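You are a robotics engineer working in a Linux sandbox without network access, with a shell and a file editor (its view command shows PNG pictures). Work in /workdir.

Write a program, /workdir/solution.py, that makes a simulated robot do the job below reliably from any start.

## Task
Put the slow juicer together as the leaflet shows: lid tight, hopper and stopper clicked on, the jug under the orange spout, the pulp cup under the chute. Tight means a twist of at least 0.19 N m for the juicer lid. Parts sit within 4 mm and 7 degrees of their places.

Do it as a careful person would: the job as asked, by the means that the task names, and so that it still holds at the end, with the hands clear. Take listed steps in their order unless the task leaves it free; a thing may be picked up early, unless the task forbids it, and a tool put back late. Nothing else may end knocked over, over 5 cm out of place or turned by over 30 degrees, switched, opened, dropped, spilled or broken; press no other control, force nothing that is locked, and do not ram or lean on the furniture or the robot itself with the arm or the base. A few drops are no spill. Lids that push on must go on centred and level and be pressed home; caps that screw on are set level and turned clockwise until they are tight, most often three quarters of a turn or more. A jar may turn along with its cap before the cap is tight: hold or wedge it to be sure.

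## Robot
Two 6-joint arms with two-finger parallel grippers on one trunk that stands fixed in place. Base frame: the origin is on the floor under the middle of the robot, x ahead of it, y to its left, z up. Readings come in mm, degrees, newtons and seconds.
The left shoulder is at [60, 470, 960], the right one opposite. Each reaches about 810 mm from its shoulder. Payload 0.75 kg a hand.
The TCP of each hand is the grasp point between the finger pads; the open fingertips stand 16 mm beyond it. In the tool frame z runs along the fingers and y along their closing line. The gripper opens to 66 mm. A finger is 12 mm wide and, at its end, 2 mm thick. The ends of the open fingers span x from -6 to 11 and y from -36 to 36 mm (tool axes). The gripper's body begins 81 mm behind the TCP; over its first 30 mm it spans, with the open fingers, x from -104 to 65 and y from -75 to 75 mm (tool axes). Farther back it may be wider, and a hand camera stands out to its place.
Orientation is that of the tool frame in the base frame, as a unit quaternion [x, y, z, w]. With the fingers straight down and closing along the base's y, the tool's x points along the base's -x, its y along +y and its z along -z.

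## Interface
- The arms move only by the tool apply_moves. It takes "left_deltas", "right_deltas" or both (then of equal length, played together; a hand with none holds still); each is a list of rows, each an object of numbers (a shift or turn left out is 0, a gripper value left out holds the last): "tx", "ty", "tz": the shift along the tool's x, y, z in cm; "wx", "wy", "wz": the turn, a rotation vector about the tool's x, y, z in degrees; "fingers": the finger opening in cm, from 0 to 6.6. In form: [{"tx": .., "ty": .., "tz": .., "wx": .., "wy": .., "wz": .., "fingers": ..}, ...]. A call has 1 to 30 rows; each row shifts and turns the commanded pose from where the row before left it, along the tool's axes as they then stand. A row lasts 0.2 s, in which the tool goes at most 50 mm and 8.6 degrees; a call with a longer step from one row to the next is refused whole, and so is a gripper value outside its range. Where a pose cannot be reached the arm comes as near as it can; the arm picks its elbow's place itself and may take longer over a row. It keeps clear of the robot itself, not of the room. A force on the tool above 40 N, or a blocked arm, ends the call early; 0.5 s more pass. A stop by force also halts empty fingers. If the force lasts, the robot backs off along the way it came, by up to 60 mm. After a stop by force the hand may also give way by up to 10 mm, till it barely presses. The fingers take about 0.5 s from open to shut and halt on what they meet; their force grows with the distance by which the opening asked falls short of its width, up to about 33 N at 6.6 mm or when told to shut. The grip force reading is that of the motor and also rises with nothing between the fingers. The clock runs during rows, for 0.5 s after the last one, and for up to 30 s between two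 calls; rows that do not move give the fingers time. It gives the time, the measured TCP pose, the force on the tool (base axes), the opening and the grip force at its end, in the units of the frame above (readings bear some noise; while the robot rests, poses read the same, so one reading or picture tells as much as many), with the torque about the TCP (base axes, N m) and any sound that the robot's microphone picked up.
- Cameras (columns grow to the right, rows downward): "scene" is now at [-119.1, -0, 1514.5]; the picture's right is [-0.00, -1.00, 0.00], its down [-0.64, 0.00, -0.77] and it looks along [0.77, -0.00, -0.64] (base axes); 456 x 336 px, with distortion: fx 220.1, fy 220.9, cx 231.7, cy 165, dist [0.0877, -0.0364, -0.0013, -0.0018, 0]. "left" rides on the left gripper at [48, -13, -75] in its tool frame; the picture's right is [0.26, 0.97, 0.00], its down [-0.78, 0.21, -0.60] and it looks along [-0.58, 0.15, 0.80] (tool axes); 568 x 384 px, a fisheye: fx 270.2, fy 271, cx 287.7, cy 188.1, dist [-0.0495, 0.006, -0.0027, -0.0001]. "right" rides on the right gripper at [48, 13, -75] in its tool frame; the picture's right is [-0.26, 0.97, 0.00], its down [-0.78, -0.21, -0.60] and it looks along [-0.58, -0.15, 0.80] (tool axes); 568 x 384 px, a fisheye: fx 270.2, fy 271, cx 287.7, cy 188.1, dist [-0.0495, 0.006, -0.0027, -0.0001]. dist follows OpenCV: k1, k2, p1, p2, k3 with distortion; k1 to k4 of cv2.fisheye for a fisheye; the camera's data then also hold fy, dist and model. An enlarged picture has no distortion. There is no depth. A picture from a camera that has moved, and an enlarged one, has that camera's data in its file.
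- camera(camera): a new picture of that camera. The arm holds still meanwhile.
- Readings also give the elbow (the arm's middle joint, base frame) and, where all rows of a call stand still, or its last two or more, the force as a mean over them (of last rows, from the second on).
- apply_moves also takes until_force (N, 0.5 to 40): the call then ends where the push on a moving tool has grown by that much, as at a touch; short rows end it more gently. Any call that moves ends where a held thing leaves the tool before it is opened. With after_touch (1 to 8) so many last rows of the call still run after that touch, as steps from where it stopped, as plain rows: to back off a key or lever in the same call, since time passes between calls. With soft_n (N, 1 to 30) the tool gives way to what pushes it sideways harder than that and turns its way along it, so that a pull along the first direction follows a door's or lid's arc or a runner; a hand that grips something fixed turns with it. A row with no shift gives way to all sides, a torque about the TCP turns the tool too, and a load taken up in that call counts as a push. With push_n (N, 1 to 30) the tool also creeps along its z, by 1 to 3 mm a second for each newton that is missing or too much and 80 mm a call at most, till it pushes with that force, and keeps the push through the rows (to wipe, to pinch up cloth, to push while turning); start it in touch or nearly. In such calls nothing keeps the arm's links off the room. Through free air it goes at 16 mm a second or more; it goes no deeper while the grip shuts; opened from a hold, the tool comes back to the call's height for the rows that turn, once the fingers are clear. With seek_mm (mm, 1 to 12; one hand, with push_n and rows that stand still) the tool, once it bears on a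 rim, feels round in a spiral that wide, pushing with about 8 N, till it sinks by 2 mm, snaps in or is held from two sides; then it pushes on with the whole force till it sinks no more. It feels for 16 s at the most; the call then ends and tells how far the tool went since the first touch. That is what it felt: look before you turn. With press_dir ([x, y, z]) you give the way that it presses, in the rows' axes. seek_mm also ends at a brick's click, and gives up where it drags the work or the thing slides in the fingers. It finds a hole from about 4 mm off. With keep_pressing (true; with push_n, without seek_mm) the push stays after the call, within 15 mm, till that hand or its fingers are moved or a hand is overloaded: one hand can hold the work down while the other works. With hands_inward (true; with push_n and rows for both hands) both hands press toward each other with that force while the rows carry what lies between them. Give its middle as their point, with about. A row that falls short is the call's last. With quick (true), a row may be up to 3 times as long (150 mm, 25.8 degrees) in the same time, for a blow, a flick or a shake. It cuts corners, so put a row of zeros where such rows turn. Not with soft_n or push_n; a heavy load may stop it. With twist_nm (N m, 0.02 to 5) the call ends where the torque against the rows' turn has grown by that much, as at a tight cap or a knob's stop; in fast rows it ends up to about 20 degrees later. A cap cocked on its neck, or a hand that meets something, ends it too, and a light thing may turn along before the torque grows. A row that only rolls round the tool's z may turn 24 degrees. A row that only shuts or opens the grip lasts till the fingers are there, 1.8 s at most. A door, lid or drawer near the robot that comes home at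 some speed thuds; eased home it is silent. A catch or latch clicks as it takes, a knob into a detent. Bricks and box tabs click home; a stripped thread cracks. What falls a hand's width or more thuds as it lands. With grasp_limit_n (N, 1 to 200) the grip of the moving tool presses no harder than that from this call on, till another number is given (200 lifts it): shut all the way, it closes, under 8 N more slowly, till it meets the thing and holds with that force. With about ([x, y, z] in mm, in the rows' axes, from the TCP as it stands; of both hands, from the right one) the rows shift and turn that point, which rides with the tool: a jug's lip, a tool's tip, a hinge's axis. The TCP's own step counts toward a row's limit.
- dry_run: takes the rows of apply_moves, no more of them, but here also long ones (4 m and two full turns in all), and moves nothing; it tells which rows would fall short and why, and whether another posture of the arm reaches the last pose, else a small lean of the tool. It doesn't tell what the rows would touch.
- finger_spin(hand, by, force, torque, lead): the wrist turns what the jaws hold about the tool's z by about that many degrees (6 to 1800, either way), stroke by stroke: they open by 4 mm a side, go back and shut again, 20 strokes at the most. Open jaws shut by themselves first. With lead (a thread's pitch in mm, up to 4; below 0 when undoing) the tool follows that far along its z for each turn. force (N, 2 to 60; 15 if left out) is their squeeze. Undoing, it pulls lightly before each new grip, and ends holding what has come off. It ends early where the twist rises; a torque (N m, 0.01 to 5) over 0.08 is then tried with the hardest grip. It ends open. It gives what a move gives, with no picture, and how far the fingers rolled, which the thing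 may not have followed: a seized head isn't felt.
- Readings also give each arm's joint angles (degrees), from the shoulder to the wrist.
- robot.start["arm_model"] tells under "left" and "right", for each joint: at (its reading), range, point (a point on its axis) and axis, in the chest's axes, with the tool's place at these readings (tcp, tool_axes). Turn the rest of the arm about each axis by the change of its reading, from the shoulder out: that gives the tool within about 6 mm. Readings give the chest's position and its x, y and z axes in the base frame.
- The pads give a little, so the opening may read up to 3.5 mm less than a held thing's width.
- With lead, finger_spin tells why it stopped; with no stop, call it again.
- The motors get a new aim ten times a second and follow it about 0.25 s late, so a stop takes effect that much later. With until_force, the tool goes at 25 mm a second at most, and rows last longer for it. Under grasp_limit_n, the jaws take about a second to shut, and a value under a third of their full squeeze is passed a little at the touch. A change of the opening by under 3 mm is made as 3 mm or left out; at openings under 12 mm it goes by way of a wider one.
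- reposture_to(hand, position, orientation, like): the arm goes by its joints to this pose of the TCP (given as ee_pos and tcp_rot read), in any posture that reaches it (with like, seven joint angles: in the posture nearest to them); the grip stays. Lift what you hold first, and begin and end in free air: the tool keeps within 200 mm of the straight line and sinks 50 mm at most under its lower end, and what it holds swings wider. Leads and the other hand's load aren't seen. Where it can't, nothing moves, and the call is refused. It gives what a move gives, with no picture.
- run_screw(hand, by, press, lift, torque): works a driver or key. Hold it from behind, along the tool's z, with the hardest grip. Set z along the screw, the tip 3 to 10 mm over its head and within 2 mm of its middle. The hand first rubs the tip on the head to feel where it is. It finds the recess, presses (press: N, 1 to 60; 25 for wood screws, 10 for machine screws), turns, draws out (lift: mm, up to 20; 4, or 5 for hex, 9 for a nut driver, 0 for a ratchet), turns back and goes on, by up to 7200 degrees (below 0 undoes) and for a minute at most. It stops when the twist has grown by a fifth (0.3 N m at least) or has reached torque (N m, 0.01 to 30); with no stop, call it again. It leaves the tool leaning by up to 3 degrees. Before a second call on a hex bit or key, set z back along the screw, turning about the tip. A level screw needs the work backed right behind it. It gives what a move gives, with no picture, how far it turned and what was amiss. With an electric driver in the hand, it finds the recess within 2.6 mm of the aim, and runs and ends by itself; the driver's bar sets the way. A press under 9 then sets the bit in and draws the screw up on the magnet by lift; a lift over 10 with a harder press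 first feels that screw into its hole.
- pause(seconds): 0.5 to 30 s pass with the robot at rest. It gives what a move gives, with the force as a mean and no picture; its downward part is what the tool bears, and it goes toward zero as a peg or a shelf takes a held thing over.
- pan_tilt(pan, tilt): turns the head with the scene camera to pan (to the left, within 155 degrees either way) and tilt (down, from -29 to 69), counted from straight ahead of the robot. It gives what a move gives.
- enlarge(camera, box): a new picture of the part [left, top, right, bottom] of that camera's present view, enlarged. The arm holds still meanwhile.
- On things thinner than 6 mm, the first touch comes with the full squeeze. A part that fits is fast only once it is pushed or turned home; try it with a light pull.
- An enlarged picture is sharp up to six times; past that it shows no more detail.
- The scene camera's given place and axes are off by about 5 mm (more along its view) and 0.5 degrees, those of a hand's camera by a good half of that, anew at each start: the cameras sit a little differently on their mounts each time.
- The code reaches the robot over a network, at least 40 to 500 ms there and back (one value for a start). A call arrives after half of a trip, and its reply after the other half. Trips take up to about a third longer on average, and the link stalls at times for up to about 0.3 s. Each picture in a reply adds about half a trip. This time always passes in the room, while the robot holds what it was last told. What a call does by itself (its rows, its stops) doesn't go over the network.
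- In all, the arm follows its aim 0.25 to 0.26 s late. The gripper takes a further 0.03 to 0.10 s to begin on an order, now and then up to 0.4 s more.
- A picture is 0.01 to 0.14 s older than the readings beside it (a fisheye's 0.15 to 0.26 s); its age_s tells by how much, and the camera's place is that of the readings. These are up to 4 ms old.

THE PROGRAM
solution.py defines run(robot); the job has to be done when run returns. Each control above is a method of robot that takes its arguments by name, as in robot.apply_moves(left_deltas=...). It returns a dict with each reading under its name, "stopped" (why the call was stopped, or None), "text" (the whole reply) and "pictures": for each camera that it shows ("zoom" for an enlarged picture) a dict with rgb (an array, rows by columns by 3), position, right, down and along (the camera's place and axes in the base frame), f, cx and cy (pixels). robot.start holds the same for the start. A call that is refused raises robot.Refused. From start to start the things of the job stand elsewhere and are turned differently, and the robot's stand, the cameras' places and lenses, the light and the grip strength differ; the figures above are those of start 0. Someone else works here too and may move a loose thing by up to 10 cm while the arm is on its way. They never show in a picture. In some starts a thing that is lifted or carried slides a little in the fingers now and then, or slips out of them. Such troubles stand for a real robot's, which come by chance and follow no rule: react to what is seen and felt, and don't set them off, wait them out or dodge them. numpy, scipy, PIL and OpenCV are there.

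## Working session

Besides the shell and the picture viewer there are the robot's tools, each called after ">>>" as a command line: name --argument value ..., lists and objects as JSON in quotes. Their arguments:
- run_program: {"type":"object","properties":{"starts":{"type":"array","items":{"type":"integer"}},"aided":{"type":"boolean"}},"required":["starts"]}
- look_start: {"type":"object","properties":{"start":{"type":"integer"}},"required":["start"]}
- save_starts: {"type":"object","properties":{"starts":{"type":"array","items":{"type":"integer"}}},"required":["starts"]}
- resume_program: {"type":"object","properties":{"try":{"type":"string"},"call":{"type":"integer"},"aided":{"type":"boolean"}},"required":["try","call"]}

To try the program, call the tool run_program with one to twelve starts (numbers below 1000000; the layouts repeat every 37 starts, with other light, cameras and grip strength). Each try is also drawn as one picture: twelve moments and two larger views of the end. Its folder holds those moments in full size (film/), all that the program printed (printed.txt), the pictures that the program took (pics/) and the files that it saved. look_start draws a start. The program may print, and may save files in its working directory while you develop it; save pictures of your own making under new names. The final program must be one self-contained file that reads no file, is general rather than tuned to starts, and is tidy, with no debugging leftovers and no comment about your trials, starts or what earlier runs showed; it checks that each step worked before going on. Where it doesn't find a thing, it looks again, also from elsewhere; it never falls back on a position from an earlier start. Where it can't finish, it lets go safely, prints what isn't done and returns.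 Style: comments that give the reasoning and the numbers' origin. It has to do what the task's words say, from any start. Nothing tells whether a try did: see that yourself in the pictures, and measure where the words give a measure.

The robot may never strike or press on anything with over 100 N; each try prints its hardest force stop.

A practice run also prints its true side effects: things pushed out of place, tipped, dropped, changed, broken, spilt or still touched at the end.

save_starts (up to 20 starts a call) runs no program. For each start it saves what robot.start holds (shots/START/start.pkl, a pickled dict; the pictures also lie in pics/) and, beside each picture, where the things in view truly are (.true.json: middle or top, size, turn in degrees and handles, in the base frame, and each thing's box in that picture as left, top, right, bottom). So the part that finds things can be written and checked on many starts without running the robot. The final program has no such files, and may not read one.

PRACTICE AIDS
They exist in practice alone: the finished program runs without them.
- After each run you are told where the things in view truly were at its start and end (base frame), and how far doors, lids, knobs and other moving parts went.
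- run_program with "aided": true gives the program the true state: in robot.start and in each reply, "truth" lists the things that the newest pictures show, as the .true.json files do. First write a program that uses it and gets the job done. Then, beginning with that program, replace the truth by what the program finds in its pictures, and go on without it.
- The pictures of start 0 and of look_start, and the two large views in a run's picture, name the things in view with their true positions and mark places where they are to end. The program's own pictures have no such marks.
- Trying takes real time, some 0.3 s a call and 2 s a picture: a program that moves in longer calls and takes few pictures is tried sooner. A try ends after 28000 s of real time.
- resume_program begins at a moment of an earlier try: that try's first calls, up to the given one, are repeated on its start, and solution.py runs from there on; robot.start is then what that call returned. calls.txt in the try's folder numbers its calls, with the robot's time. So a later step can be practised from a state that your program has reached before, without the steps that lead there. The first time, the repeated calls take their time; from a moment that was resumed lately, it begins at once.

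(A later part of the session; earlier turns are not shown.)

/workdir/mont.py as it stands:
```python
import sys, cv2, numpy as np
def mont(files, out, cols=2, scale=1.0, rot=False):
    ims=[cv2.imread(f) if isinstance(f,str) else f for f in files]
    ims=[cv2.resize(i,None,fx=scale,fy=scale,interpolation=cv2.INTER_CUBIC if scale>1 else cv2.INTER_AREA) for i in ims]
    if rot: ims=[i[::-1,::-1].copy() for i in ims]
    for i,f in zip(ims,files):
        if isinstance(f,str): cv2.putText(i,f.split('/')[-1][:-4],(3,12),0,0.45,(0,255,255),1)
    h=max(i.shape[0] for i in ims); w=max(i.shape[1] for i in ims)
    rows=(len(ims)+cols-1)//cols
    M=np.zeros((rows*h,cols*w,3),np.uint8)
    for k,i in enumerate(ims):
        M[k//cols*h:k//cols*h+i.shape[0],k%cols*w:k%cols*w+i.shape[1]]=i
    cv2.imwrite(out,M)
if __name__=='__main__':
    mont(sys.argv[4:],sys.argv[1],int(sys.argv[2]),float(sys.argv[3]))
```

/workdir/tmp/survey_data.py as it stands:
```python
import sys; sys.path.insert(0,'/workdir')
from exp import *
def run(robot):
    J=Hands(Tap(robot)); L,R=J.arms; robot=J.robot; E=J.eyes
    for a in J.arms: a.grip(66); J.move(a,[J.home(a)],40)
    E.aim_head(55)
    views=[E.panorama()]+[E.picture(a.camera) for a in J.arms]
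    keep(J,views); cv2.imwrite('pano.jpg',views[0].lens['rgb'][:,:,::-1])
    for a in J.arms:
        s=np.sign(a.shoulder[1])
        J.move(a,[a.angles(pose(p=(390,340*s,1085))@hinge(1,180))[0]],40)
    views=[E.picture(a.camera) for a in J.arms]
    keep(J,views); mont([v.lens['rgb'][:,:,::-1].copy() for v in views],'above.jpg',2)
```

>>> run_program --starts '[0,1,2,3,4,5,6,7,8,9]' --aided true

```text
start 0: the program ran to its end; ended at 23 s after 20 calls; force stops 0; side effects: none; picture: runs/028_start0/film.png
truly, at the start (base frame, mm): juice jug middle [424.0, -383.0, 803.0], turned -24.0 degrees; froth sieve middle [438.0, -194.0, 772.0], turned 168.0 degrees; pulp cup middle [479.0, 232.0, 807.0], turned 95.0 degrees; juicer bowl middle [604.0, -31.0, 796.0], turned -90.0 degrees; wiper cage middle [604.0, 165.0, 788.0], turned -90.0 degrees; juicer strainer middle [674.0, 332.0, 791.0], turned 53.0 degrees; juicer auger middle [520.0, 403.0, 782.0], turned -9.0 degrees; juicer pusher middle [430.0, 403.0, 795.0], turned 2.0 degrees; spout stopper middle [406.0, 227.0, 771.0], turned -106.0 degrees; juicer lid middle [590.0, -257.0, 794.0], turned -166.0 degrees; juicer hopper middle [642.0, -411.0, 782.0], turned -13.0 degrees; juicer motor middle [421.0, -30.0, 838.0], turned -90.0 degrees; long bamboo board middle [506.0, -30.0, 751.0], turned -90.0 degrees
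truly, at the end (base frame, mm): juice jug middle [424.0, -383.0, 803.0], turned -24.0 degrees; froth sieve middle [438.0, -194.0, 772.0], turned 168.0 degrees; pulp cup middle [479.0, 232.0, 807.0], turned 95.0 degrees; juicer bowl middle [604.0, -31.0, 796.0], turned -90.0 degrees; wiper cage middle [604.0, 165.0, 788.0], turned -90.0 degrees; juicer strainer middle [674.0, 332.0, 791.0], turned 53.0 degrees; juicer auger middle [520.0, 403.0, 782.0], turned -9.0 degrees; juicer pusher middle [430.0, 403.0, 795.0], turned 2.0 degrees; spout stopper middle [406.0, 227.0, 771.0], turned -106.0 degrees; juicer lid middle [590.0, -257.0, 794.0], turned -166.0 degrees; juicer hopper middle [642.0, -411.0, 782.0], turned -13.0 degrees; juicer motor middle [421.0, -30.0, 838.0], turned -90.0 degrees
[ WARN:0@15.451] global loadsave.cpp:1063 imwrite_ Unsupported depth image for selected encoder is fallbacked to CV_8U.

start 1: the program ran to its end; ended at 25 s after 20 calls; force stops 0; side effects: none; picture: runs/028_start1/film.png
truly, at the start (base frame, mm): juice jug middle [420.0, -268.0, 803.0], turned -113.0 degrees; froth sieve middle [424.0, -51.0, 772.0], turned 87.0 degrees; pulp cup middle [391.0, 450.0, 807.0], turned -90.0 degrees; juicer bowl middle [604.0, 119.0, 796.0], turned -90.0 degrees; wiper cage middle [604.0, 315.0, 788.0], turned -90.0 degrees; juicer strainer middle [604.0, 455.0, 791.0], turned -90.0 degrees; juicer auger middle [486.0, 490.0, 794.0], turned 32.0 degrees; juicer pusher middle [402.0, 366.0, 807.0], turned 73.0 degrees; spout stopper middle [376.0, 533.0, 759.0], turned 28.0 degrees; juicer lid middle [604.0, -95.0, 794.0], turned -90.0 degrees; juicer hopper middle [569.0, -258.0, 782.0], turned 144.0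 degrees; juicer motor middle [421.0, 120.0, 838.0], turned -90.0 degrees; long bamboo board middle [506.0, 120.0, 751.0], turned -90.0 degrees
truly, at the end (base frame, mm): juice jug middle [420.0, -268.0, 803.0], turned -113.0 degrees; froth sieve middle [424.0, -51.0, 772.0], turned 87.0 degrees; pulp cup middle [391.0, 450.0, 807.0], turned -90.0 degrees; juicer bowl middle [604.0, 119.0, 796.0], turned -90.0 degrees; wiper cage middle [604.0, 315.0, 788.0], turned -90.0 degrees; juicer strainer middle [604.0, 455.0, 791.0], turned -90.0 degrees; juicer auger middle [486.0, 490.0, 794.0], turned 32.0 degrees; juicer pusher middle [402.0, 366.0, 807.0], turned 73.0 degrees; spout stopper middle [376.0, 533.0, 759.0], turned 28.0 degrees; juicer lid middle [604.0, -95.0, 794.0], turned -90.0 degrees; juicer hopper middle [569.0, -258.0, 782.0], turned 144.0 degrees; juicer motor middle [421.0, 120.0, 838.0], turned -90.0 degrees; long bamboo board middle [506.0, 120.0, 751.0], turned -90.0 degrees
[ WARN:0@14.526] global loadsave.cpp:1063 imwrite_ Unsupported depth image for selected encoder is fallbacked to CV_8U.

start 2: the program ran to its end; ended at 26 s after 20 calls; force stops 0; side effects: none; picture: runs/028_start2/film.png
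truly, at the start (base frame, mm): juice jug middle [401.0, -458.0, 803.0], turned -47.0 degrees; froth sieve middle [455.0, -255.0, 772.0], turned -171.0 degrees; pulp cup middle [393.0, 314.0, 807.0], turned -33.0 degrees; juicer bowl middle [654.0, -81.0, 796.0], turned -90.0 degrees; wiper cage middle [668.0, 109.0, 788.0], turned -95.0 degrees; juicer strainer middle [646.0, 307.0, 791.0], turned 71.0 degrees; juicer auger middle [526.0, 142.0, 794.0], turned -90.0 degrees; juicer pusher middle [428.0, 142.0, 807.0], turned -90.0 degrees; spout stopper middle [500.0, 342.0, 757.0], turned -4.0 degrees; juicer lid middle [633.0, -282.0, 794.0], turned -90.0 degrees; juicer hopper middle [665.0, -460.0, 782.0], turned 17.0 degrees; juicer motor middle [471.0, -80.0, 838.0], turned -90.0 degrees; long bamboo board middle [556.0, -80.0, 751.0], turned -90.0 degrees
truly, at the end (base frame, mm): juice jug middle [401.0, -458.0, 803.0], turned -47.0 degrees; froth sieve middle [455.0, -255.0, 772.0], turned -171.0 degrees; pulp cup middle [393.0, 314.0, 807.0], turned -33.0 degrees; juicer bowl middle [654.0, -81.0, 796.0], turned -90.0 degrees; wiper cage middle [668.0, 109.0, 788.0], turned -95.0 degrees; juicer strainer middle [646.0, 307.0, 791.0], turned 71.0 degrees; juicer auger middle [526.0, 142.0, 794.0], turned -90.0 degrees; juicer pusher middle [428.0, 142.0, 807.0], turned -90.0 degrees; spout stopper middle [500.0, 342.0, 757.0], turned -4.0 degrees; juicer lid middle [633.0, -282.0, 794.0], turned -90.0 degrees; juicer hopper middle [665.0, -460.0, 782.0], turned 17.0 degrees; juicer motor middle [471.0, -80.0, 838.0], turned -90.0 degrees
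[ WARN:0@14.556] global loadsave.cpp:1063 imwrite_ Unsupported depth image for selected encoder is fallbacked to CV_8U.

start 3: the program ran to its end; ended at 21 s after 20 calls; force stops 0; side effects: none; picture: runs/028_start3/film.png
truly, at the start (base frame, mm): juice jug middle [366.0, -404.0, 798.0], turned -62.0 degrees; froth sieve middle [329.0, -175.0, 772.0], turned -13.0 degrees; pulp cup middle [337.0, 392.0, 807.0], turned 170.0 degrees; juicer bowl middle [554.0, 19.0, 796.0], turned -90.0 degrees; wiper cage middle [554.0, 215.0, 788.0], turned -90.0 degrees; juicer strainer middle [566.0, 400.0, 791.0], turned 11.0 degrees; juicer auger middle [426.0, 242.0, 794.0], turned -90.0 degrees; juicer pusher middle [328.0, 242.0, 807.0], turned -90.0 degrees; spout stopper middle [560.0, 309.0, 771.0], turned 102.0 degrees; juicer lid middle [530.0, -190.0, 794.0], turned -99.0 degrees; juicer hopper middle [570.0, -359.0, 782.0], turned -3.0 degrees; juicer motor middle [371.0, 20.0, 838.0], turned -90.0 degrees; long bamboo board middle [456.0, 20.0, 751.0], turned -90.0 degrees
truly, at the end (base frame, mm): juice jug middle [366.0, -404.0, 798.0], turned -62.0 degrees; froth sieve middle [329.0, -175.0, 772.0], turned -13.0 degrees; pulp cup middle [337.0, 392.0, 807.0], turned 170.0 degrees; juicer bowl middle [554.0, 19.0, 796.0], turned -90.0 degrees; wiper cage middle [554.0, 215.0, 788.0], turned -90.0 degrees; juicer strainer middle [566.0, 400.0, 791.0], turned 11.0 degrees; juicer auger middle [426.0, 242.0, 794.0], turned -90.0 degrees; juicer pusher middle [328.0, 242.0, 807.0], turned -90.0 degrees; spout stopper middle [560.0, 309.0, 771.0], turned 102.0 degrees; juicer lid middle [530.0, -190.0, 794.0], turned -99.0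 degrees; juicer hopper middle [570.0, -359.0, 782.0], turned -3.0 degrees; juicer motor middle [371.0, 20.0, 838.0], turned -90.0 degrees
[ WARN:0@13.621] global loadsave.cpp:1063 imwrite_ Unsupported depth image for selected encoder is fallbacked to CV_8U.

start 4: the program ran to its end; ended at 31 s after 20 calls; force stops 0; side effects: none; picture: runs/028_start4/film.png
truly, at the start (base frame, mm): juice jug middle [448.0, -361.0, 803.0], turned 0.0 degrees; froth sieve middle [479.0, -241.0, 772.0], turned -11.0 degrees; pulp cup middle [365.0, 309.0, 803.0], turned 70.0 degrees; juicer bowl middle [654.0, -31.0, 796.0], turned -90.0 degrees; wiper cage middle [654.0, 165.0, 788.0], turned -90.0 degrees; juicer strainer middle [721.0, 365.0, 787.0], turned -117.0 degrees; juicer auger middle [520.0, 402.0, 782.0], turned -85.0 degrees; juicer pusher middle [425.0, 213.0, 807.0], turned 141.0 degrees; spout stopper middle [522.0, 203.0, 771.0], turned -112.0 degrees; juicer lid middle [654.0, -245.0, 794.0], turned -90.0 degrees; juicer hopper middle [572.0, -391.0, 782.0], turned -149.0 degrees; juicer motor middle [471.0, -30.0, 838.0], turned -90.0 degrees; long bamboo board middle [556.0, -30.0, 751.0], turned -90.0 degrees
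truly, at the end (base frame, mm): juice jug middle [448.0, -361.0, 803.0], turned 0.0 degrees; froth sieve middle [479.0, -241.0, 772.0], turned -11.0 degrees; pulp cup middle [365.0, 309.0, 803.0], turned 70.0 degrees; juicer bowl middle [654.0, -31.0, 796.0], turned -90.0 degrees; wiper cage middle [654.0, 165.0, 788.0], turned -90.0 degrees; juicer strainer middle [721.0, 365.0, 787.0], turned -117.0 degrees; juicer auger middle [520.0, 402.0, 782.0], turned -85.0 degrees; juicer pusher middle [425.0, 213.0, 807.0], turned 141.0 degrees; spout stopper middle [522.0, 203.0, 771.0], turned -112.0 degrees; juicer lid middle [654.0, -245.0, 794.0], turned -90.0 degrees; juicer hopper middle [572.0, -391.0, 782.0], turned -149.0 degrees; juicer motor middle [471.0, -30.0, 838.0], turned -90.0 degrees
[ WARN:0@17.803] global loadsave.cpp:1063 imwrite_ Unsupported depth image for selected encoder is fallbacked to CV_8U.

start 5: the program ran to its end; ended at 23 s after 20 calls; force stops 0; side effects: none; picture: runs/028_start5/film.png
truly, at the start (base frame, mm): juice jug middle [455.0, -301.0, 803.0], turned 125.0 degrees; froth sieve middle [401.0, -101.0, 772.0], turned -133.0 degrees; pulp cup middle [538.0, 409.0, 807.0], turned 167.0 degrees; juicer bowl middle [654.0, 69.0, 796.0], turned -90.0 degrees; wiper cage middle [654.0, 265.0, 788.0], turned -90.0 degrees; juicer strainer middle [676.0, 445.0, 791.0], turned 35.0 degrees; juicer auger middle [543.0, 305.0, 794.0], turned -178.0 degrees; juicer pusher middle [416.0, 403.0, 807.0], turned -87.0 degrees; spout stopper middle [425.0, 482.0, 759.0], turned -159.0 degrees; juicer lid middle [654.0, -145.0, 794.0], turned -90.0 degrees; juicer hopper middle [602.0, -372.0, 770.0], turned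 130.0 degrees; juicer motor middle [471.0, 70.0, 838.0], turned -90.0 degrees; long bamboo board middle [556.0, 70.0, 751.0], turned -90.0 degrees
truly, at the end (base frame, mm): juice jug middle [455.0, -301.0, 803.0], turned 125.0 degrees; froth sieve middle [401.0, -101.0, 772.0], turned -133.0 degrees; pulp cup middle [538.0, 409.0, 807.0], turned 167.0 degrees; juicer bowl middle [654.0, 69.0, 796.0], turned -90.0 degrees; wiper cage middle [654.0, 265.0, 788.0], turned -90.0 degrees; juicer strainer middle [676.0, 445.0, 791.0], turned 35.0 degrees; juicer auger middle [543.0, 305.0, 794.0], turned -178.0 degrees; juicer pusher middle [416.0, 403.0, 807.0], turned -87.0 degrees; spout stopper middle [425.0, 482.0, 759.0], turned -159.0 degrees; juicer lid middle [654.0, -145.0, 794.0], turned -90.0 degrees; juicer hopper middle [602.0, -372.0, 770.0], turned 130.0 degrees; juicer motor middle [471.0, 70.0, 838.0], turned -90.0 degrees
[ WARN:0@16.785] global loadsave.cpp:1063 imwrite_ Unsupported depth image for selected encoder is fallbacked to CV_8U.

start 6: the program ran to its end; ended at 22 s after 20 calls; force stops 0; side effects: none; picture: runs/028_start6/film.png
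truly, at the start (base frame, mm): juice jug middle [381.0, -253.0, 803.0], turned 30.0 degrees; froth sieve middle [328.0, -45.0, 772.0], turned 47.0 degrees; pulp cup middle [318.0, 383.0, 807.0], turned 129.0 degrees; juicer bowl middle [554.0, 119.0, 796.0], turned -90.0 degrees; wiper cage middle [554.0, 315.0, 788.0], turned -90.0 degrees; juicer strainer middle [610.0, 481.0, 791.0], turned -19.0 degrees; juicer auger middle [432.0, 380.0, 794.0], turned 82.0 degrees; juicer pusher middle [334.0, 545.0, 795.0], turned -26.0 degrees; spout stopper middle [458.0, 506.0, 771.0], turned -174.0 degrees; juicer lid middle [554.0, -95.0, 794.0], turned -90.0 degrees; juicer hopper middle [526.0, -263.0, 782.0], turned 52.0 degrees; juicer motor middle [371.0, 120.0, 838.0], turned -90.0 degrees; green towel middle [711.0, -418.0, 766.0], its own corners [[751.0, -507.0, 746.0], [676.0, -505.0, 749.0], [621.0, -476.0, 748.0], [749.0, -342.0, 747.0]], 21% lying open
truly, at the end (base frame, mm): juice jug middle [381.0, -253.0, 803.0], turned 30.0 degrees; froth sieve middle [328.0, -45.0, 772.0], turned 47.0 degrees; pulp cup middle [318.0, 383.0, 807.0], turned 129.0 degrees; juicer bowl middle [554.0, 119.0, 796.0], turned -90.0 degrees; wiper cage middle [554.0, 315.0, 788.0], turned -90.0 degrees; juicer strainer middle [610.0, 481.0, 791.0], turned -19.0 degrees; juicer auger middle [432.0, 380.0, 794.0], turned 82.0 degrees; juicer pusher middle [334.0, 545.0, 795.0], turned -26.0 degrees; spout stopper middle [458.0, 506.0, 771.0], turned -174.0 degrees; juicer lid middle [554.0, -95.0, 794.0], turned -90.0 degrees; juicer hopper middle [526.0, -263.0, 782.0], turned 52.0 degrees; juicer motor middle [371.0, 120.0, 838.0], turned -90.0 degrees; long bamboo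 board middle [456.0, 120.0, 751.0], turned -90.0 degrees
[ WARN:0@14.012] global loadsave.cpp:1063 imwrite_ Unsupported depth image for selected encoder is fallbacked to CV_8U.

start 7: the program ran to its end; ended at 32 s after 20 calls; force stops 0; side effects: none; picture: runs/028_start7/film.png
truly, at the start (base frame, mm): juice jug middle [420.0, -307.0, 803.0], turned -25.0 degrees; froth sieve middle [343.0, -105.0, 772.0], turned -44.0 degrees; pulp cup middle [471.0, 304.0, 807.0], turned -98.0 degrees; juicer bowl middle [604.0, 69.0, 796.0], turned -90.0 degrees; wiper cage middle [604.0, 265.0, 788.0], turned -90.0 degrees; juicer strainer middle [617.0, 487.0, 787.0], turned -152.0 degrees; juicer auger middle [364.0, 300.0, 794.0], turned -109.0 degrees; juicer pusher middle [411.0, 540.0, 771.0], turned -33.0 degrees; spout stopper middle [481.0, 466.0, 771.0], turned -111.0 degrees; juicer lid middle [604.0, -145.0, 794.0], turned -90.0 degrees; juicer hopper middle [608.0, -309.0, 782.0], turned 15.0 degrees; juicer motor middle [421.0, 70.0, 838.0], turned -90.0 degrees; long bamboo board middle [506.0, 70.0, 751.0], turned -90.0 degrees
truly, at the end (base frame, mm): juice jug middle [420.0, -307.0, 803.0], turned -25.0 degrees; froth sieve middle [343.0, -105.0, 772.0], turned -44.0 degrees; pulp cup middle [471.0, 304.0, 807.0], turned -98.0 degrees; juicer bowl middle [604.0, 69.0, 796.0], turned -90.0 degrees; wiper cage middle [604.0, 265.0, 788.0], turned -90.0 degrees; juicer strainer middle [617.0, 487.0, 787.0], turned -152.0 degrees; juicer auger middle [364.0, 300.0, 794.0], turned -109.0 degrees; juicer pusher middle [411.0, 540.0, 771.0], turned -33.0 degrees; spout stopper middle [481.0, 466.0, 771.0], turned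 -111.0 degrees; juicer lid middle [604.0, -145.0, 794.0], turned -90.0 degrees; juicer hopper middle [608.0, -309.0, 782.0], turned 15.0 degrees; juicer motor middle [421.0, 70.0, 838.0], turned -90.0 degrees; long bamboo board middle [506.0, 70.0, 751.0], turned -90.0 degrees
[ WARN:0@20.717] global loadsave.cpp:1063 imwrite_ Unsupported depth image for selected encoder is fallbacked to CV_8U.

start 8: the program ran to its end; ended at 24 s after 20 calls; force stops 0; side effects: none; picture: runs/028_start8/film.png
truly, at the start (base frame, mm): juice jug middle [395.0, -310.0, 803.0], turned -179.0 degrees; froth sieve middle [456.0, -198.0, 772.0], turned -90.0 degrees; pulp cup middle [489.0, 357.0, 807.0], turned 24.0 degrees; juicer bowl middle [604.0, 19.0, 796.0], turned -90.0 degrees; wiper cage middle [581.0, 206.0, 788.0], turned 85.0 degrees; juicer strainer middle [647.0, 432.0, 787.0], turned -42.0 degrees; juicer auger middle [476.0, 242.0, 794.0], turned -90.0 degrees; juicer pusher middle [379.0, 258.0, 807.0], turned -93.0 degrees; spout stopper middle [402.0, 427.0, 759.0], turned 83.0 degrees; juicer lid middle [604.0, -195.0, 794.0], turned -90.0 degrees; juicer hopper middle [549.0, -402.0, 777.0], turned 5.0 degrees; juicer motor middle [421.0, 20.0, 838.0], turned -90.0 degrees; long bamboo board middle [506.0, 20.0, 751.0], turned -90.0 degrees
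truly, at the end (base frame, mm): juice jug middle [395.0, -310.0, 803.0], turned -179.0 degrees; froth sieve middle [456.0, -198.0, 772.0], turned -90.0 degrees; pulp cup middle [489.0, 357.0, 807.0], turned 24.0 degrees; juicer bowl middle [604.0, 19.0, 796.0], turned -90.0 degrees; wiper cage middle [581.0, 206.0, 788.0], turned 85.0 degrees; juicer strainer middle [647.0, 432.0, 787.0], turned -42.0 degrees; juicer auger middle [476.0, 242.0, 794.0], turned -90.0 degrees; juicer pusher middle [379.0, 258.0, 807.0], turned -93.0 degrees; spout stopper middle [402.0, 427.0, 759.0], turned 83.0 degrees; juicer lid middle [604.0, -195.0, 794.0], turned -90.0 degrees; juicer hopper middle [549.0, -402.0, 777.0], turned 5.0 degrees; juicer motor middle [421.0, 20.0, 838.0], turned -90.0 degrees
[ WARN:0@15.745] global loadsave.cpp:1063 imwrite_ Unsupported depth image for selected encoder is fallbacked to CV_8U.

start 9: the program ran to its end; ended at 25 s after 20 calls; force stops 0; side effects: none; picture: runs/028_start9/film.png
truly, at the start (base frame, mm): juice jug middle [357.0, -324.0, 803.0], turned -38.0 degrees; froth sieve middle [324.0, -160.0, 772.0], turned 128.0 degrees; pulp cup middle [293.0, 406.0, 807.0], turned -156.0 degrees; juicer bowl middle [554.0, 19.0, 796.0], turned -90.0 degrees; wiper cage middle [554.0, 215.0, 788.0], turned -90.0 degrees; juicer strainer middle [641.0, 365.0, 788.0], turned -28.0 degrees; juicer auger middle [426.0, 242.0, 794.0], turned -90.0 degrees; juicer pusher middle [321.0, 286.0, 807.0], turned -141.0 degrees; spout stopper middle [388.0, 334.0, 771.0], turned 46.0 degrees; juicer lid middle [522.0, -203.0, 794.0], turned -99.0 degrees; juicer hopper middle [517.0, -378.0, 782.0], turned -55.0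 degrees; juicer motor middle [371.0, 20.0, 838.0], turned -90.0 degrees; long bamboo board middle [456.0, 20.0, 751.0], turned -90.0 degrees
truly, at the end (base frame, mm): juice jug middle [357.0, -324.0, 803.0], turned -38.0 degrees; froth sieve middle [324.0, -160.0, 772.0], turned 128.0 degrees; pulp cup middle [293.0, 406.0, 807.0], turned -156.0 degrees; juicer bowl middle [554.0, 19.0, 796.0], turned -90.0 degrees; wiper cage middle [554.0, 215.0, 788.0], turned -90.0 degrees; juicer strainer middle [641.0, 365.0, 788.0], turned -28.0 degrees; juicer auger middle [426.0, 242.0, 794.0], turned -90.0 degrees; juicer pusher middle [321.0, 286.0, 807.0], turned -141.0 degrees; spout stopper middle [388.0, 334.0, 771.0], turned 46.0 degrees; juicer lid middle [522.0, -203.0, 794.0], turned -99.0 degrees; juicer hopper middle [517.0, -378.0, 782.0], turned -55.0 degrees; juicer motor middle [371.0, 20.0, 838.0], turned -90.0 degrees
[ WARN:0@17.130] global loadsave.cpp:1063 imwrite_ Unsupported depth image for selected encoder is fallbacked to CV_8U.
```

>>> run_program --starts '[10,11,12,13,15,17,18,19]' --aided true

```text
start 10: the program ran to its end; ended at 30 s after 20 calls; force stops 0; side effects: none; picture: runs/029_start10/film.png
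truly, at the start (base frame, mm): juice jug middle [496.0, -302.0, 803.0], turned -71.0 degrees; froth sieve middle [425.0, -163.0, 772.0], turned -69.0 degrees; pulp cup middle [414.0, 452.0, 807.0], turned 92.0 degrees; juicer bowl middle [654.0, 69.0, 796.0], turned -90.0 degrees; wiper cage middle [654.0, 265.0, 788.0], turned -90.0 degrees; juicer strainer middle [619.0, 489.0, 787.0], turned 86.0 degrees; juicer auger middle [526.0, 292.0, 794.0], turned -90.0 degrees; juicer pusher middle [427.0, 363.0, 807.0], turned -8.0 degrees; spout stopper middle [587.0, 389.0, 771.0], turned -84.0 degrees; juicer lid middle [654.0, -145.0, 794.0], turned -90.0 degrees; juicer hopper middle [674.0, -288.0, 782.0], turned -34.0 degrees; juicer motor middle [471.0, 70.0, 838.0], turned -90.0 degrees; long bamboo board middle [556.0, 70.0, 751.0], turned -90.0 degrees
truly, at the end (base frame, mm): juice jug middle [496.0, -302.0, 803.0], turned -71.0 degrees; froth sieve middle [425.0, -163.0, 772.0], turned -69.0 degrees; pulp cup middle [414.0, 452.0, 807.0], turned 92.0 degrees; juicer bowl middle [654.0, 69.0, 796.0], turned -90.0 degrees; wiper cage middle [654.0, 265.0, 788.0], turned -90.0 degrees; juicer strainer middle [619.0, 489.0, 787.0], turned 86.0 degrees; juicer auger middle [526.0, 292.0, 794.0], turned -90.0 degrees; juicer pusher middle [427.0, 363.0, 807.0], turned -8.0 degrees; spout stopper middle [587.0, 389.0, 771.0], turned -84.0 degrees; juicer lid middle [654.0, -145.0, 794.0], turned -90.0 degrees; juicer hopper middle [674.0, -288.0, 782.0], turned -34.0 degrees; juicer motor middle [471.0, 70.0, 838.0], turned -90.0 degrees
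[ WARN:0@17.424] global loadsave.cpp:1063 imwrite_ Unsupported depth image for selected encoder is fallbacked to CV_8U.

start 11: the program ran to its end; ended at 28 s after 20 calls; force stops 0; side effects: none; picture: runs/029_start11/film.png
truly, at the start (base frame, mm): juice jug middle [382.0, -401.0, 799.0], turned -104.0 degrees; froth sieve middle [427.0, -165.0, 772.0], turned 16.0 degrees; pulp cup middle [412.0, 400.0, 807.0], turned 171.0 degrees; juicer bowl middle [604.0, 19.0, 796.0], turned -90.0 degrees; wiper cage middle [604.0, 215.0, 788.0], turned -90.0 degrees; juicer strainer middle [694.0, 395.0, 786.0], turned 70.0 degrees; juicer auger middle [476.0, 242.0, 794.0], turned -90.0 degrees; juicer pusher middle [518.0, 443.0, 795.0], turned -179.0 degrees; spout stopper middle [380.0, 295.0, 771.0], turned 28.0 degrees; juicer lid middle [604.0, -195.0, 794.0], turned -90.0 degrees; juicer hopper middle [625.0, -356.0, 782.0], turned -106.0 degrees; juicer motor middle [421.0, 20.0, 838.0], turned -90.0 degrees; long bamboo board middle [506.0, 20.0, 751.0], turned -90.0 degrees
truly, at the end (base frame, mm): juice jug middle [382.0, -401.0, 799.0], turned -104.0 degrees; froth sieve middle [427.0, -165.0, 772.0], turned 16.0 degrees; pulp cup middle [412.0, 400.0, 807.0], turned 171.0 degrees; juicer bowl middle [604.0, 19.0, 796.0], turned -90.0 degrees; wiper cage middle [604.0, 215.0, 788.0], turned -90.0 degrees; juicer strainer middle [694.0, 395.0, 786.0], turned 70.0 degrees; juicer auger middle [476.0, 242.0, 794.0], turned -90.0 degrees; juicer pusher middle [518.0, 443.0, 795.0], turned -179.0 degrees; spout stopper middle [380.0, 295.0, 771.0], turned 28.0 degrees; juicer lid middle [604.0, -195.0, 794.0], turned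 -90.0 degrees; juicer hopper middle [625.0, -356.0, 782.0], turned -106.0 degrees; juicer motor middle [421.0, 20.0, 838.0], turned -90.0 degrees
[ WARN:0@18.542] global loadsave.cpp:1063 imwrite_ Unsupported depth image for selected encoder is fallbacked to CV_8U.

start 12: the program ran to its end; ended at 27 s after 20 calls; force stops 0; side effects: none; picture: runs/029_start12/film.png
truly, at the start (base frame, mm): juice jug middle [383.0, -243.0, 803.0], turned -12.0 degrees; froth sieve middle [365.0, -75.0, 772.0], turned 36.0 degrees; pulp cup middle [324.0, 545.0, 802.0], turned 38.0 degrees; juicer bowl middle [554.0, 119.0, 796.0], turned -90.0 degrees; wiper cage middle [554.0, 315.0, 788.0], turned -90.0 degrees; juicer strainer middle [615.0, 511.0, 787.0], turned -53.0 degrees; juicer auger middle [426.0, 342.0, 794.0], turned -90.0 degrees; juicer pusher middle [327.0, 356.0, 807.0], turned 79.0 degrees; spout stopper middle [412.0, 476.0, 771.0], turned -179.0 degrees; juicer lid middle [520.0, -83.0, 794.0], turned 89.0 degrees; juicer hopper middle [594.0, -258.0, 782.0], turned -88.0 degrees; juicer motor middle [371.0, 120.0, 838.0], turned -90.0 degrees; green towel middle [711.0, -418.0, 766.0], its own corners [[751.0, -507.0, 746.0], [676.0, -505.0, 749.0], [621.0, -476.0, 748.0], [749.0, -342.0, 747.0]], 21% lying open; long bamboo board middle [456.0, 120.0, 751.0], turned -90.0 degrees
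truly, at the end (base frame, mm): juice jug middle [383.0, -243.0, 803.0], turned -12.0 degrees; froth sieve middle [365.0, -75.0, 772.0], turned 36.0 degrees; pulp cup middle [324.0, 545.0, 802.0], turned 38.0 degrees; juicer bowl middle [554.0, 119.0, 796.0], turned -90.0 degrees; wiper cage middle [554.0, 315.0, 788.0], turned -90.0 degrees; juicer strainer middle [615.0, 511.0, 787.0], turned -53.0 degrees; juicer auger middle [426.0, 342.0, 794.0], turned -90.0 degrees; juicer pusher middle [327.0, 356.0, 807.0], turned 79.0 degrees; spout stopper middle [412.0, 476.0, 771.0], turned -179.0 degrees; juicer lid middle [520.0, -83.0, 794.0], turned 89.0 degrees; juicer hopper middle [594.0, -258.0, 782.0], turned -88.0 degrees; juicer motor middle [371.0, 120.0, 838.0], turned -90.0 degrees; long bamboo board middle [456.0, 120.0, 751.0], turned -90.0 degrees
[ WARN:0@15.023] global loadsave.cpp:1063 imwrite_ Unsupported depth image for selected encoder is fallbacked to CV_8U.

start 13: the program ran to its end; ended at 27 s after 20 calls; force stops 0; side effects: none; picture: runs/029_start13/film.png
truly, at the start (base frame, mm): juice jug middle [354.0, -389.0, 803.0], turned -92.0 degrees; froth sieve middle [423.0, -263.0, 772.0], turned 176.0 degrees; pulp cup middle [357.0, 230.0, 807.0], turned 87.0 degrees; juicer bowl middle [604.0, -31.0, 796.0], turned -90.0 degrees; wiper cage middle [604.0, 165.0, 788.0], turned -90.0 degrees; juicer strainer middle [696.0, 312.0, 787.0], turned 162.0 degrees; juicer auger middle [385.0, 400.0, 788.0], turned -108.0 degrees; juicer pusher middle [567.0, 342.0, 807.0], turned -179.0 degrees; spout stopper middle [578.0, 402.0, 759.0], turned -133.0 degrees; juicer lid middle [604.0, -245.0, 794.0], turned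 -90.0 degrees; juicer hopper middle [579.0, -463.0, 776.0], turned 33.0 degrees; juicer motor middle [421.0, -30.0, 838.0], turned -90.0 degrees; long bamboo board middle [506.0, -30.0, 751.0], turned -90.0 degrees
truly, at the end (base frame, mm): juice jug middle [354.0, -389.0, 803.0], turned -92.0 degrees; froth sieve middle [423.0, -263.0, 772.0], turned 176.0 degrees; pulp cup middle [357.0, 230.0, 807.0], turned 87.0 degrees; juicer bowl middle [604.0, -31.0, 796.0], turned -90.0 degrees; wiper cage middle [604.0, 165.0, 788.0], turned -90.0 degrees; juicer strainer middle [696.0, 312.0, 787.0], turned 162.0 degrees; juicer auger middle [385.0, 400.0, 788.0], turned -108.0 degrees; juicer pusher middle [567.0, 342.0, 807.0], turned -179.0 degrees; spout stopper middle [578.0, 402.0, 759.0], turned -133.0 degrees; juicer lid middle [604.0, -245.0, 794.0], turned -90.0 degrees; juicer hopper middle [579.0, -463.0, 776.0], turned 33.0 degrees; juicer motor middle [421.0, -30.0, 838.0], turned -90.0 degrees
[ WARN:0@15.626] global loadsave.cpp:1063 imwrite_ Unsupported depth image for selected encoder is fallbacked to CV_8U.

start 15: the program ran to its end; ended at 32 s after 20 calls; force stops 0; side effects: none; picture: runs/029_start15/film.png
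truly, at the start (base frame, mm): juice jug middle [302.0, -310.0, 803.0], turned 1.0 degrees; froth sieve middle [295.0, -101.0, 772.0], turned -103.0 degrees; pulp cup middle [359.0, 453.0, 807.0], turned 41.0 degrees; juicer bowl middle [554.0, 69.0, 796.0], turned -90.0 degrees; wiper cage middle [554.0, 265.0, 788.0], turned -90.0 degrees; juicer strainer middle [570.0, 437.0, 791.0], turned 99.0 degrees; juicer auger middle [452.0, 295.0, 794.0], turned -176.0 degrees; juicer pusher middle [328.0, 292.0, 807.0], turned -90.0 degrees; spout stopper middle [353.0, 367.0, 771.0], turned 34.0 degrees; juicer lid middle [554.0, -145.0, 794.0], turned -90.0 degrees; juicer hopper middle [509.0, -345.0, 778.0], turned 146.0 degrees; juicer motor middle [371.0, 70.0, 838.0], turned -90.0 degrees; long bamboo board middle [456.0, 70.0, 751.0], turned -90.0 degrees
truly, at the end (base frame, mm): juice jug middle [302.0, -310.0, 803.0], turned 1.0 degrees; froth sieve middle [295.0, -101.0, 772.0], turned -103.0 degrees; pulp cup middle [359.0, 453.0, 807.0], turned 41.0 degrees; juicer bowl middle [554.0, 69.0, 796.0], turned -90.0 degrees; wiper cage middle [554.0, 265.0, 788.0], turned -90.0 degrees; juicer strainer middle [570.0, 437.0, 791.0], turned 99.0 degrees; juicer auger middle [452.0, 295.0, 794.0], turned -176.0 degrees; juicer pusher middle [328.0, 292.0, 807.0], turned -90.0 degrees; spout stopper middle [353.0, 367.0, 771.0], turned 34.0 degrees; juicer lid middle [554.0, -145.0, 794.0], turned -90.0 degrees; juicer hopper middle [509.0, -345.0, 778.0], turned 146.0 degrees; juicer motor middle [371.0, 70.0, 838.0], turned -90.0 degrees; long bamboo board middle [456.0, 70.0, 751.0], turned -90.0 degrees
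[ WARN:0@19.256] global loadsave.cpp:1063 imwrite_ Unsupported depth image for selected encoder is fallbacked to CV_8U.

start 17: the program ran to its end; ended at 21 s after 20 calls; force stops 0; side effects: none; picture: runs/029_start17/film.png
truly, at the start (base frame, mm): juice jug middle [405.0, -409.0, 803.0], turned 132.0 degrees; froth sieve middle [340.0, -190.0, 772.0], turned 162.0 degrees; pulp cup middle [354.0, 389.0, 803.0], turned 119.0 degrees; juicer bowl middle [604.0, -31.0, 796.0], turned -90.0 degrees; wiper cage middle [604.0, 165.0, 788.0], turned -90.0 degrees; juicer strainer middle [604.0, 305.0, 791.0], turned -90.0 degrees; juicer auger middle [492.0, 252.0, 794.0], turned 156.0 degrees; juicer pusher middle [388.0, 214.0, 807.0], turned 128.0 degrees; spout stopper middle [565.0, 390.0, 759.0], turned 85.0 degrees; juicer lid middle [604.0, -245.0, 794.0], turned -90.0 degrees; juicer hopper middle [621.0, -403.0, 782.0], turned -169.0 degrees; juicer motor middle [421.0, -30.0, 838.0], turned -90.0 degrees
truly, at the end (base frame, mm): juice jug middle [405.0, -409.0, 803.0], turned 132.0 degrees; froth sieve middle [340.0, -190.0, 772.0], turned 162.0 degrees; pulp cup middle [354.0, 389.0, 803.0], turned 119.0 degrees; juicer bowl middle [604.0, -31.0, 796.0], turned -90.0 degrees; wiper cage middle [604.0, 165.0, 788.0], turned -90.0 degrees; juicer strainer middle [604.0, 305.0, 791.0], turned -90.0 degrees; juicer auger middle [492.0, 252.0, 794.0], turned 156.0 degrees; juicer pusher middle [388.0, 214.0, 807.0], turned 128.0 degrees; spout stopper middle [565.0, 390.0, 759.0], turned 85.0 degrees; juicer lid middle [604.0, -245.0, 794.0], turned -90.0 degrees; juicer hopper middle [621.0, -403.0, 782.0], turned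 -169.0 degrees; juicer motor middle [421.0, -30.0, 838.0], turned -90.0 degrees
[ WARN:0@14.813] global loadsave.cpp:1063 imwrite_ Unsupported depth image for selected encoder is fallbacked to CV_8U.

start 18: the program ran to its end; ended at 27 s after 20 calls; force stops 0; side effects: none; picture: runs/029_start18/film.png
truly, at the start (base frame, mm): juice jug middle [308.0, -322.0, 803.0], turned -56.0 degrees; froth sieve middle [349.0, -188.0, 772.0], turned 89.0 degrees; pulp cup middle [328.0, 396.0, 807.0], turned 17.0 degrees; juicer bowl middle [554.0, 19.0, 796.0], turned -90.0 degrees; wiper cage middle [554.0, 215.0, 788.0], turned -90.0 degrees; juicer strainer middle [550.0, 455.0, 785.0], turned -69.0 degrees; juicer auger middle [426.0, 242.0, 794.0], turned -90.0 degrees; juicer pusher middle [294.0, 257.0, 807.0], turned 104.0 degrees; spout stopper middle [457.0, 321.0, 771.0], turned 17.0 degrees; juicer lid middle [554.0, -195.0, 794.0], turned -90.0 degrees; juicer hopper middle [586.0, -351.0, 782.0], turned -149.0 degrees; juicer motor middle [371.0, 20.0, 838.0], turned -90.0 degrees; long bamboo board middle [456.0, 20.0, 751.0], turned -90.0 degrees
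truly, at the end (base frame, mm): juice jug middle [308.0, -322.0, 803.0], turned -56.0 degrees; froth sieve middle [349.0, -188.0, 772.0], turned 89.0 degrees; pulp cup middle [328.0, 396.0, 807.0], turned 17.0 degrees; juicer bowl middle [554.0, 19.0, 796.0], turned -90.0 degrees; wiper cage middle [554.0, 215.0, 788.0], turned -90.0 degrees; juicer strainer middle [550.0, 455.0, 785.0], turned -69.0 degrees; juicer auger middle [426.0, 242.0, 794.0], turned -90.0 degrees; juicer pusher middle [294.0, 257.0, 807.0], turned 104.0 degrees; spout stopper middle [457.0, 321.0, 771.0], turned 17.0 degrees; juicer lid middle [554.0, -195.0, 794.0], turned -90.0 degrees; juicer hopper middle [586.0, -351.0, 782.0], turned -149.0 degrees; juicer motor middle [371.0, 20.0, 838.0], turned -90.0 degrees
[ WARN:0@14.504] global loadsave.cpp:1063 imwrite_ Unsupported depth image for selected encoder is fallbacked to CV_8U.

start 19: the program ran to its end; ended at 26 s after 20 calls; force stops 0; side effects: none; picture: runs/029_start19/film.png
truly, at the start (base frame, mm): juice jug middle [348.0, -361.0, 803.0], turned 0.0 degrees; froth sieve middle [418.0, -229.0, 772.0], turned -121.0 degrees; pulp cup middle [403.0, 404.0, 801.0], turned -106.0 degrees; juicer bowl middle [554.0, -31.0, 796.0], turned -90.0 degrees; wiper cage middle [554.0, 165.0, 788.0], turned -90.0 degrees; juicer strainer middle [535.0, 301.0, 791.0], turned 95.0 degrees; juicer auger middle [426.0, 192.0, 794.0], turned -90.0 degrees; juicer pusher middle [311.0, 212.0, 807.0], turned 124.0 degrees; spout stopper middle [642.0, 271.0, 756.0], turned -153.0 degrees; juicer lid middle [554.0, -245.0, 794.0], turned -90.0 degrees; juicer hopper middle [529.0, -459.0, 776.0], turned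 82.0 degrees; juicer motor middle [371.0, -30.0, 838.0], turned -90.0 degrees; long bamboo board middle [456.0, -30.0, 751.0], turned -90.0 degrees
truly, at the end (base frame, mm): juice jug middle [348.0, -361.0, 803.0], turned 0.0 degrees; froth sieve middle [418.0, -229.0, 772.0], turned -121.0 degrees; pulp cup middle [403.0, 404.0, 801.0], turned -106.0 degrees; juicer bowl middle [554.0, -31.0, 796.0], turned -90.0 degrees; wiper cage middle [554.0, 165.0, 788.0], turned -90.0 degrees; juicer strainer middle [535.0, 301.0, 791.0], turned 95.0 degrees; juicer auger middle [426.0, 192.0, 794.0], turned -90.0 degrees; juicer pusher middle [311.0, 212.0, 807.0], turned 124.0 degrees; spout stopper middle [642.0, 271.0, 756.0], turned -153.0 degrees; juicer lid middle [554.0, -245.0, 794.0], turned -90.0 degrees; juicer hopper middle [529.0, -459.0, 776.0], turned 82.0 degrees; juicer motor middle [371.0, -30.0, 838.0], turned -90.0 degrees
[ WARN:0@14.982] global loadsave.cpp:1063 imwrite_ Unsupported depth image for selected encoder is fallbacked to CV_8U.
```

```bash
cd /workdir
python3 - <<'E'
import cv2,numpy as np
from mont import mont
ims=[cv2.imread(f'runs/02{8 if s<10 else 9}_start{s}/pano.jpg')[60:460,100:1300] for s in (2,4,13,19)]
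mont(ims,'tmp/m.jpg',1,1.0)
E
```

```text
(no output)
```

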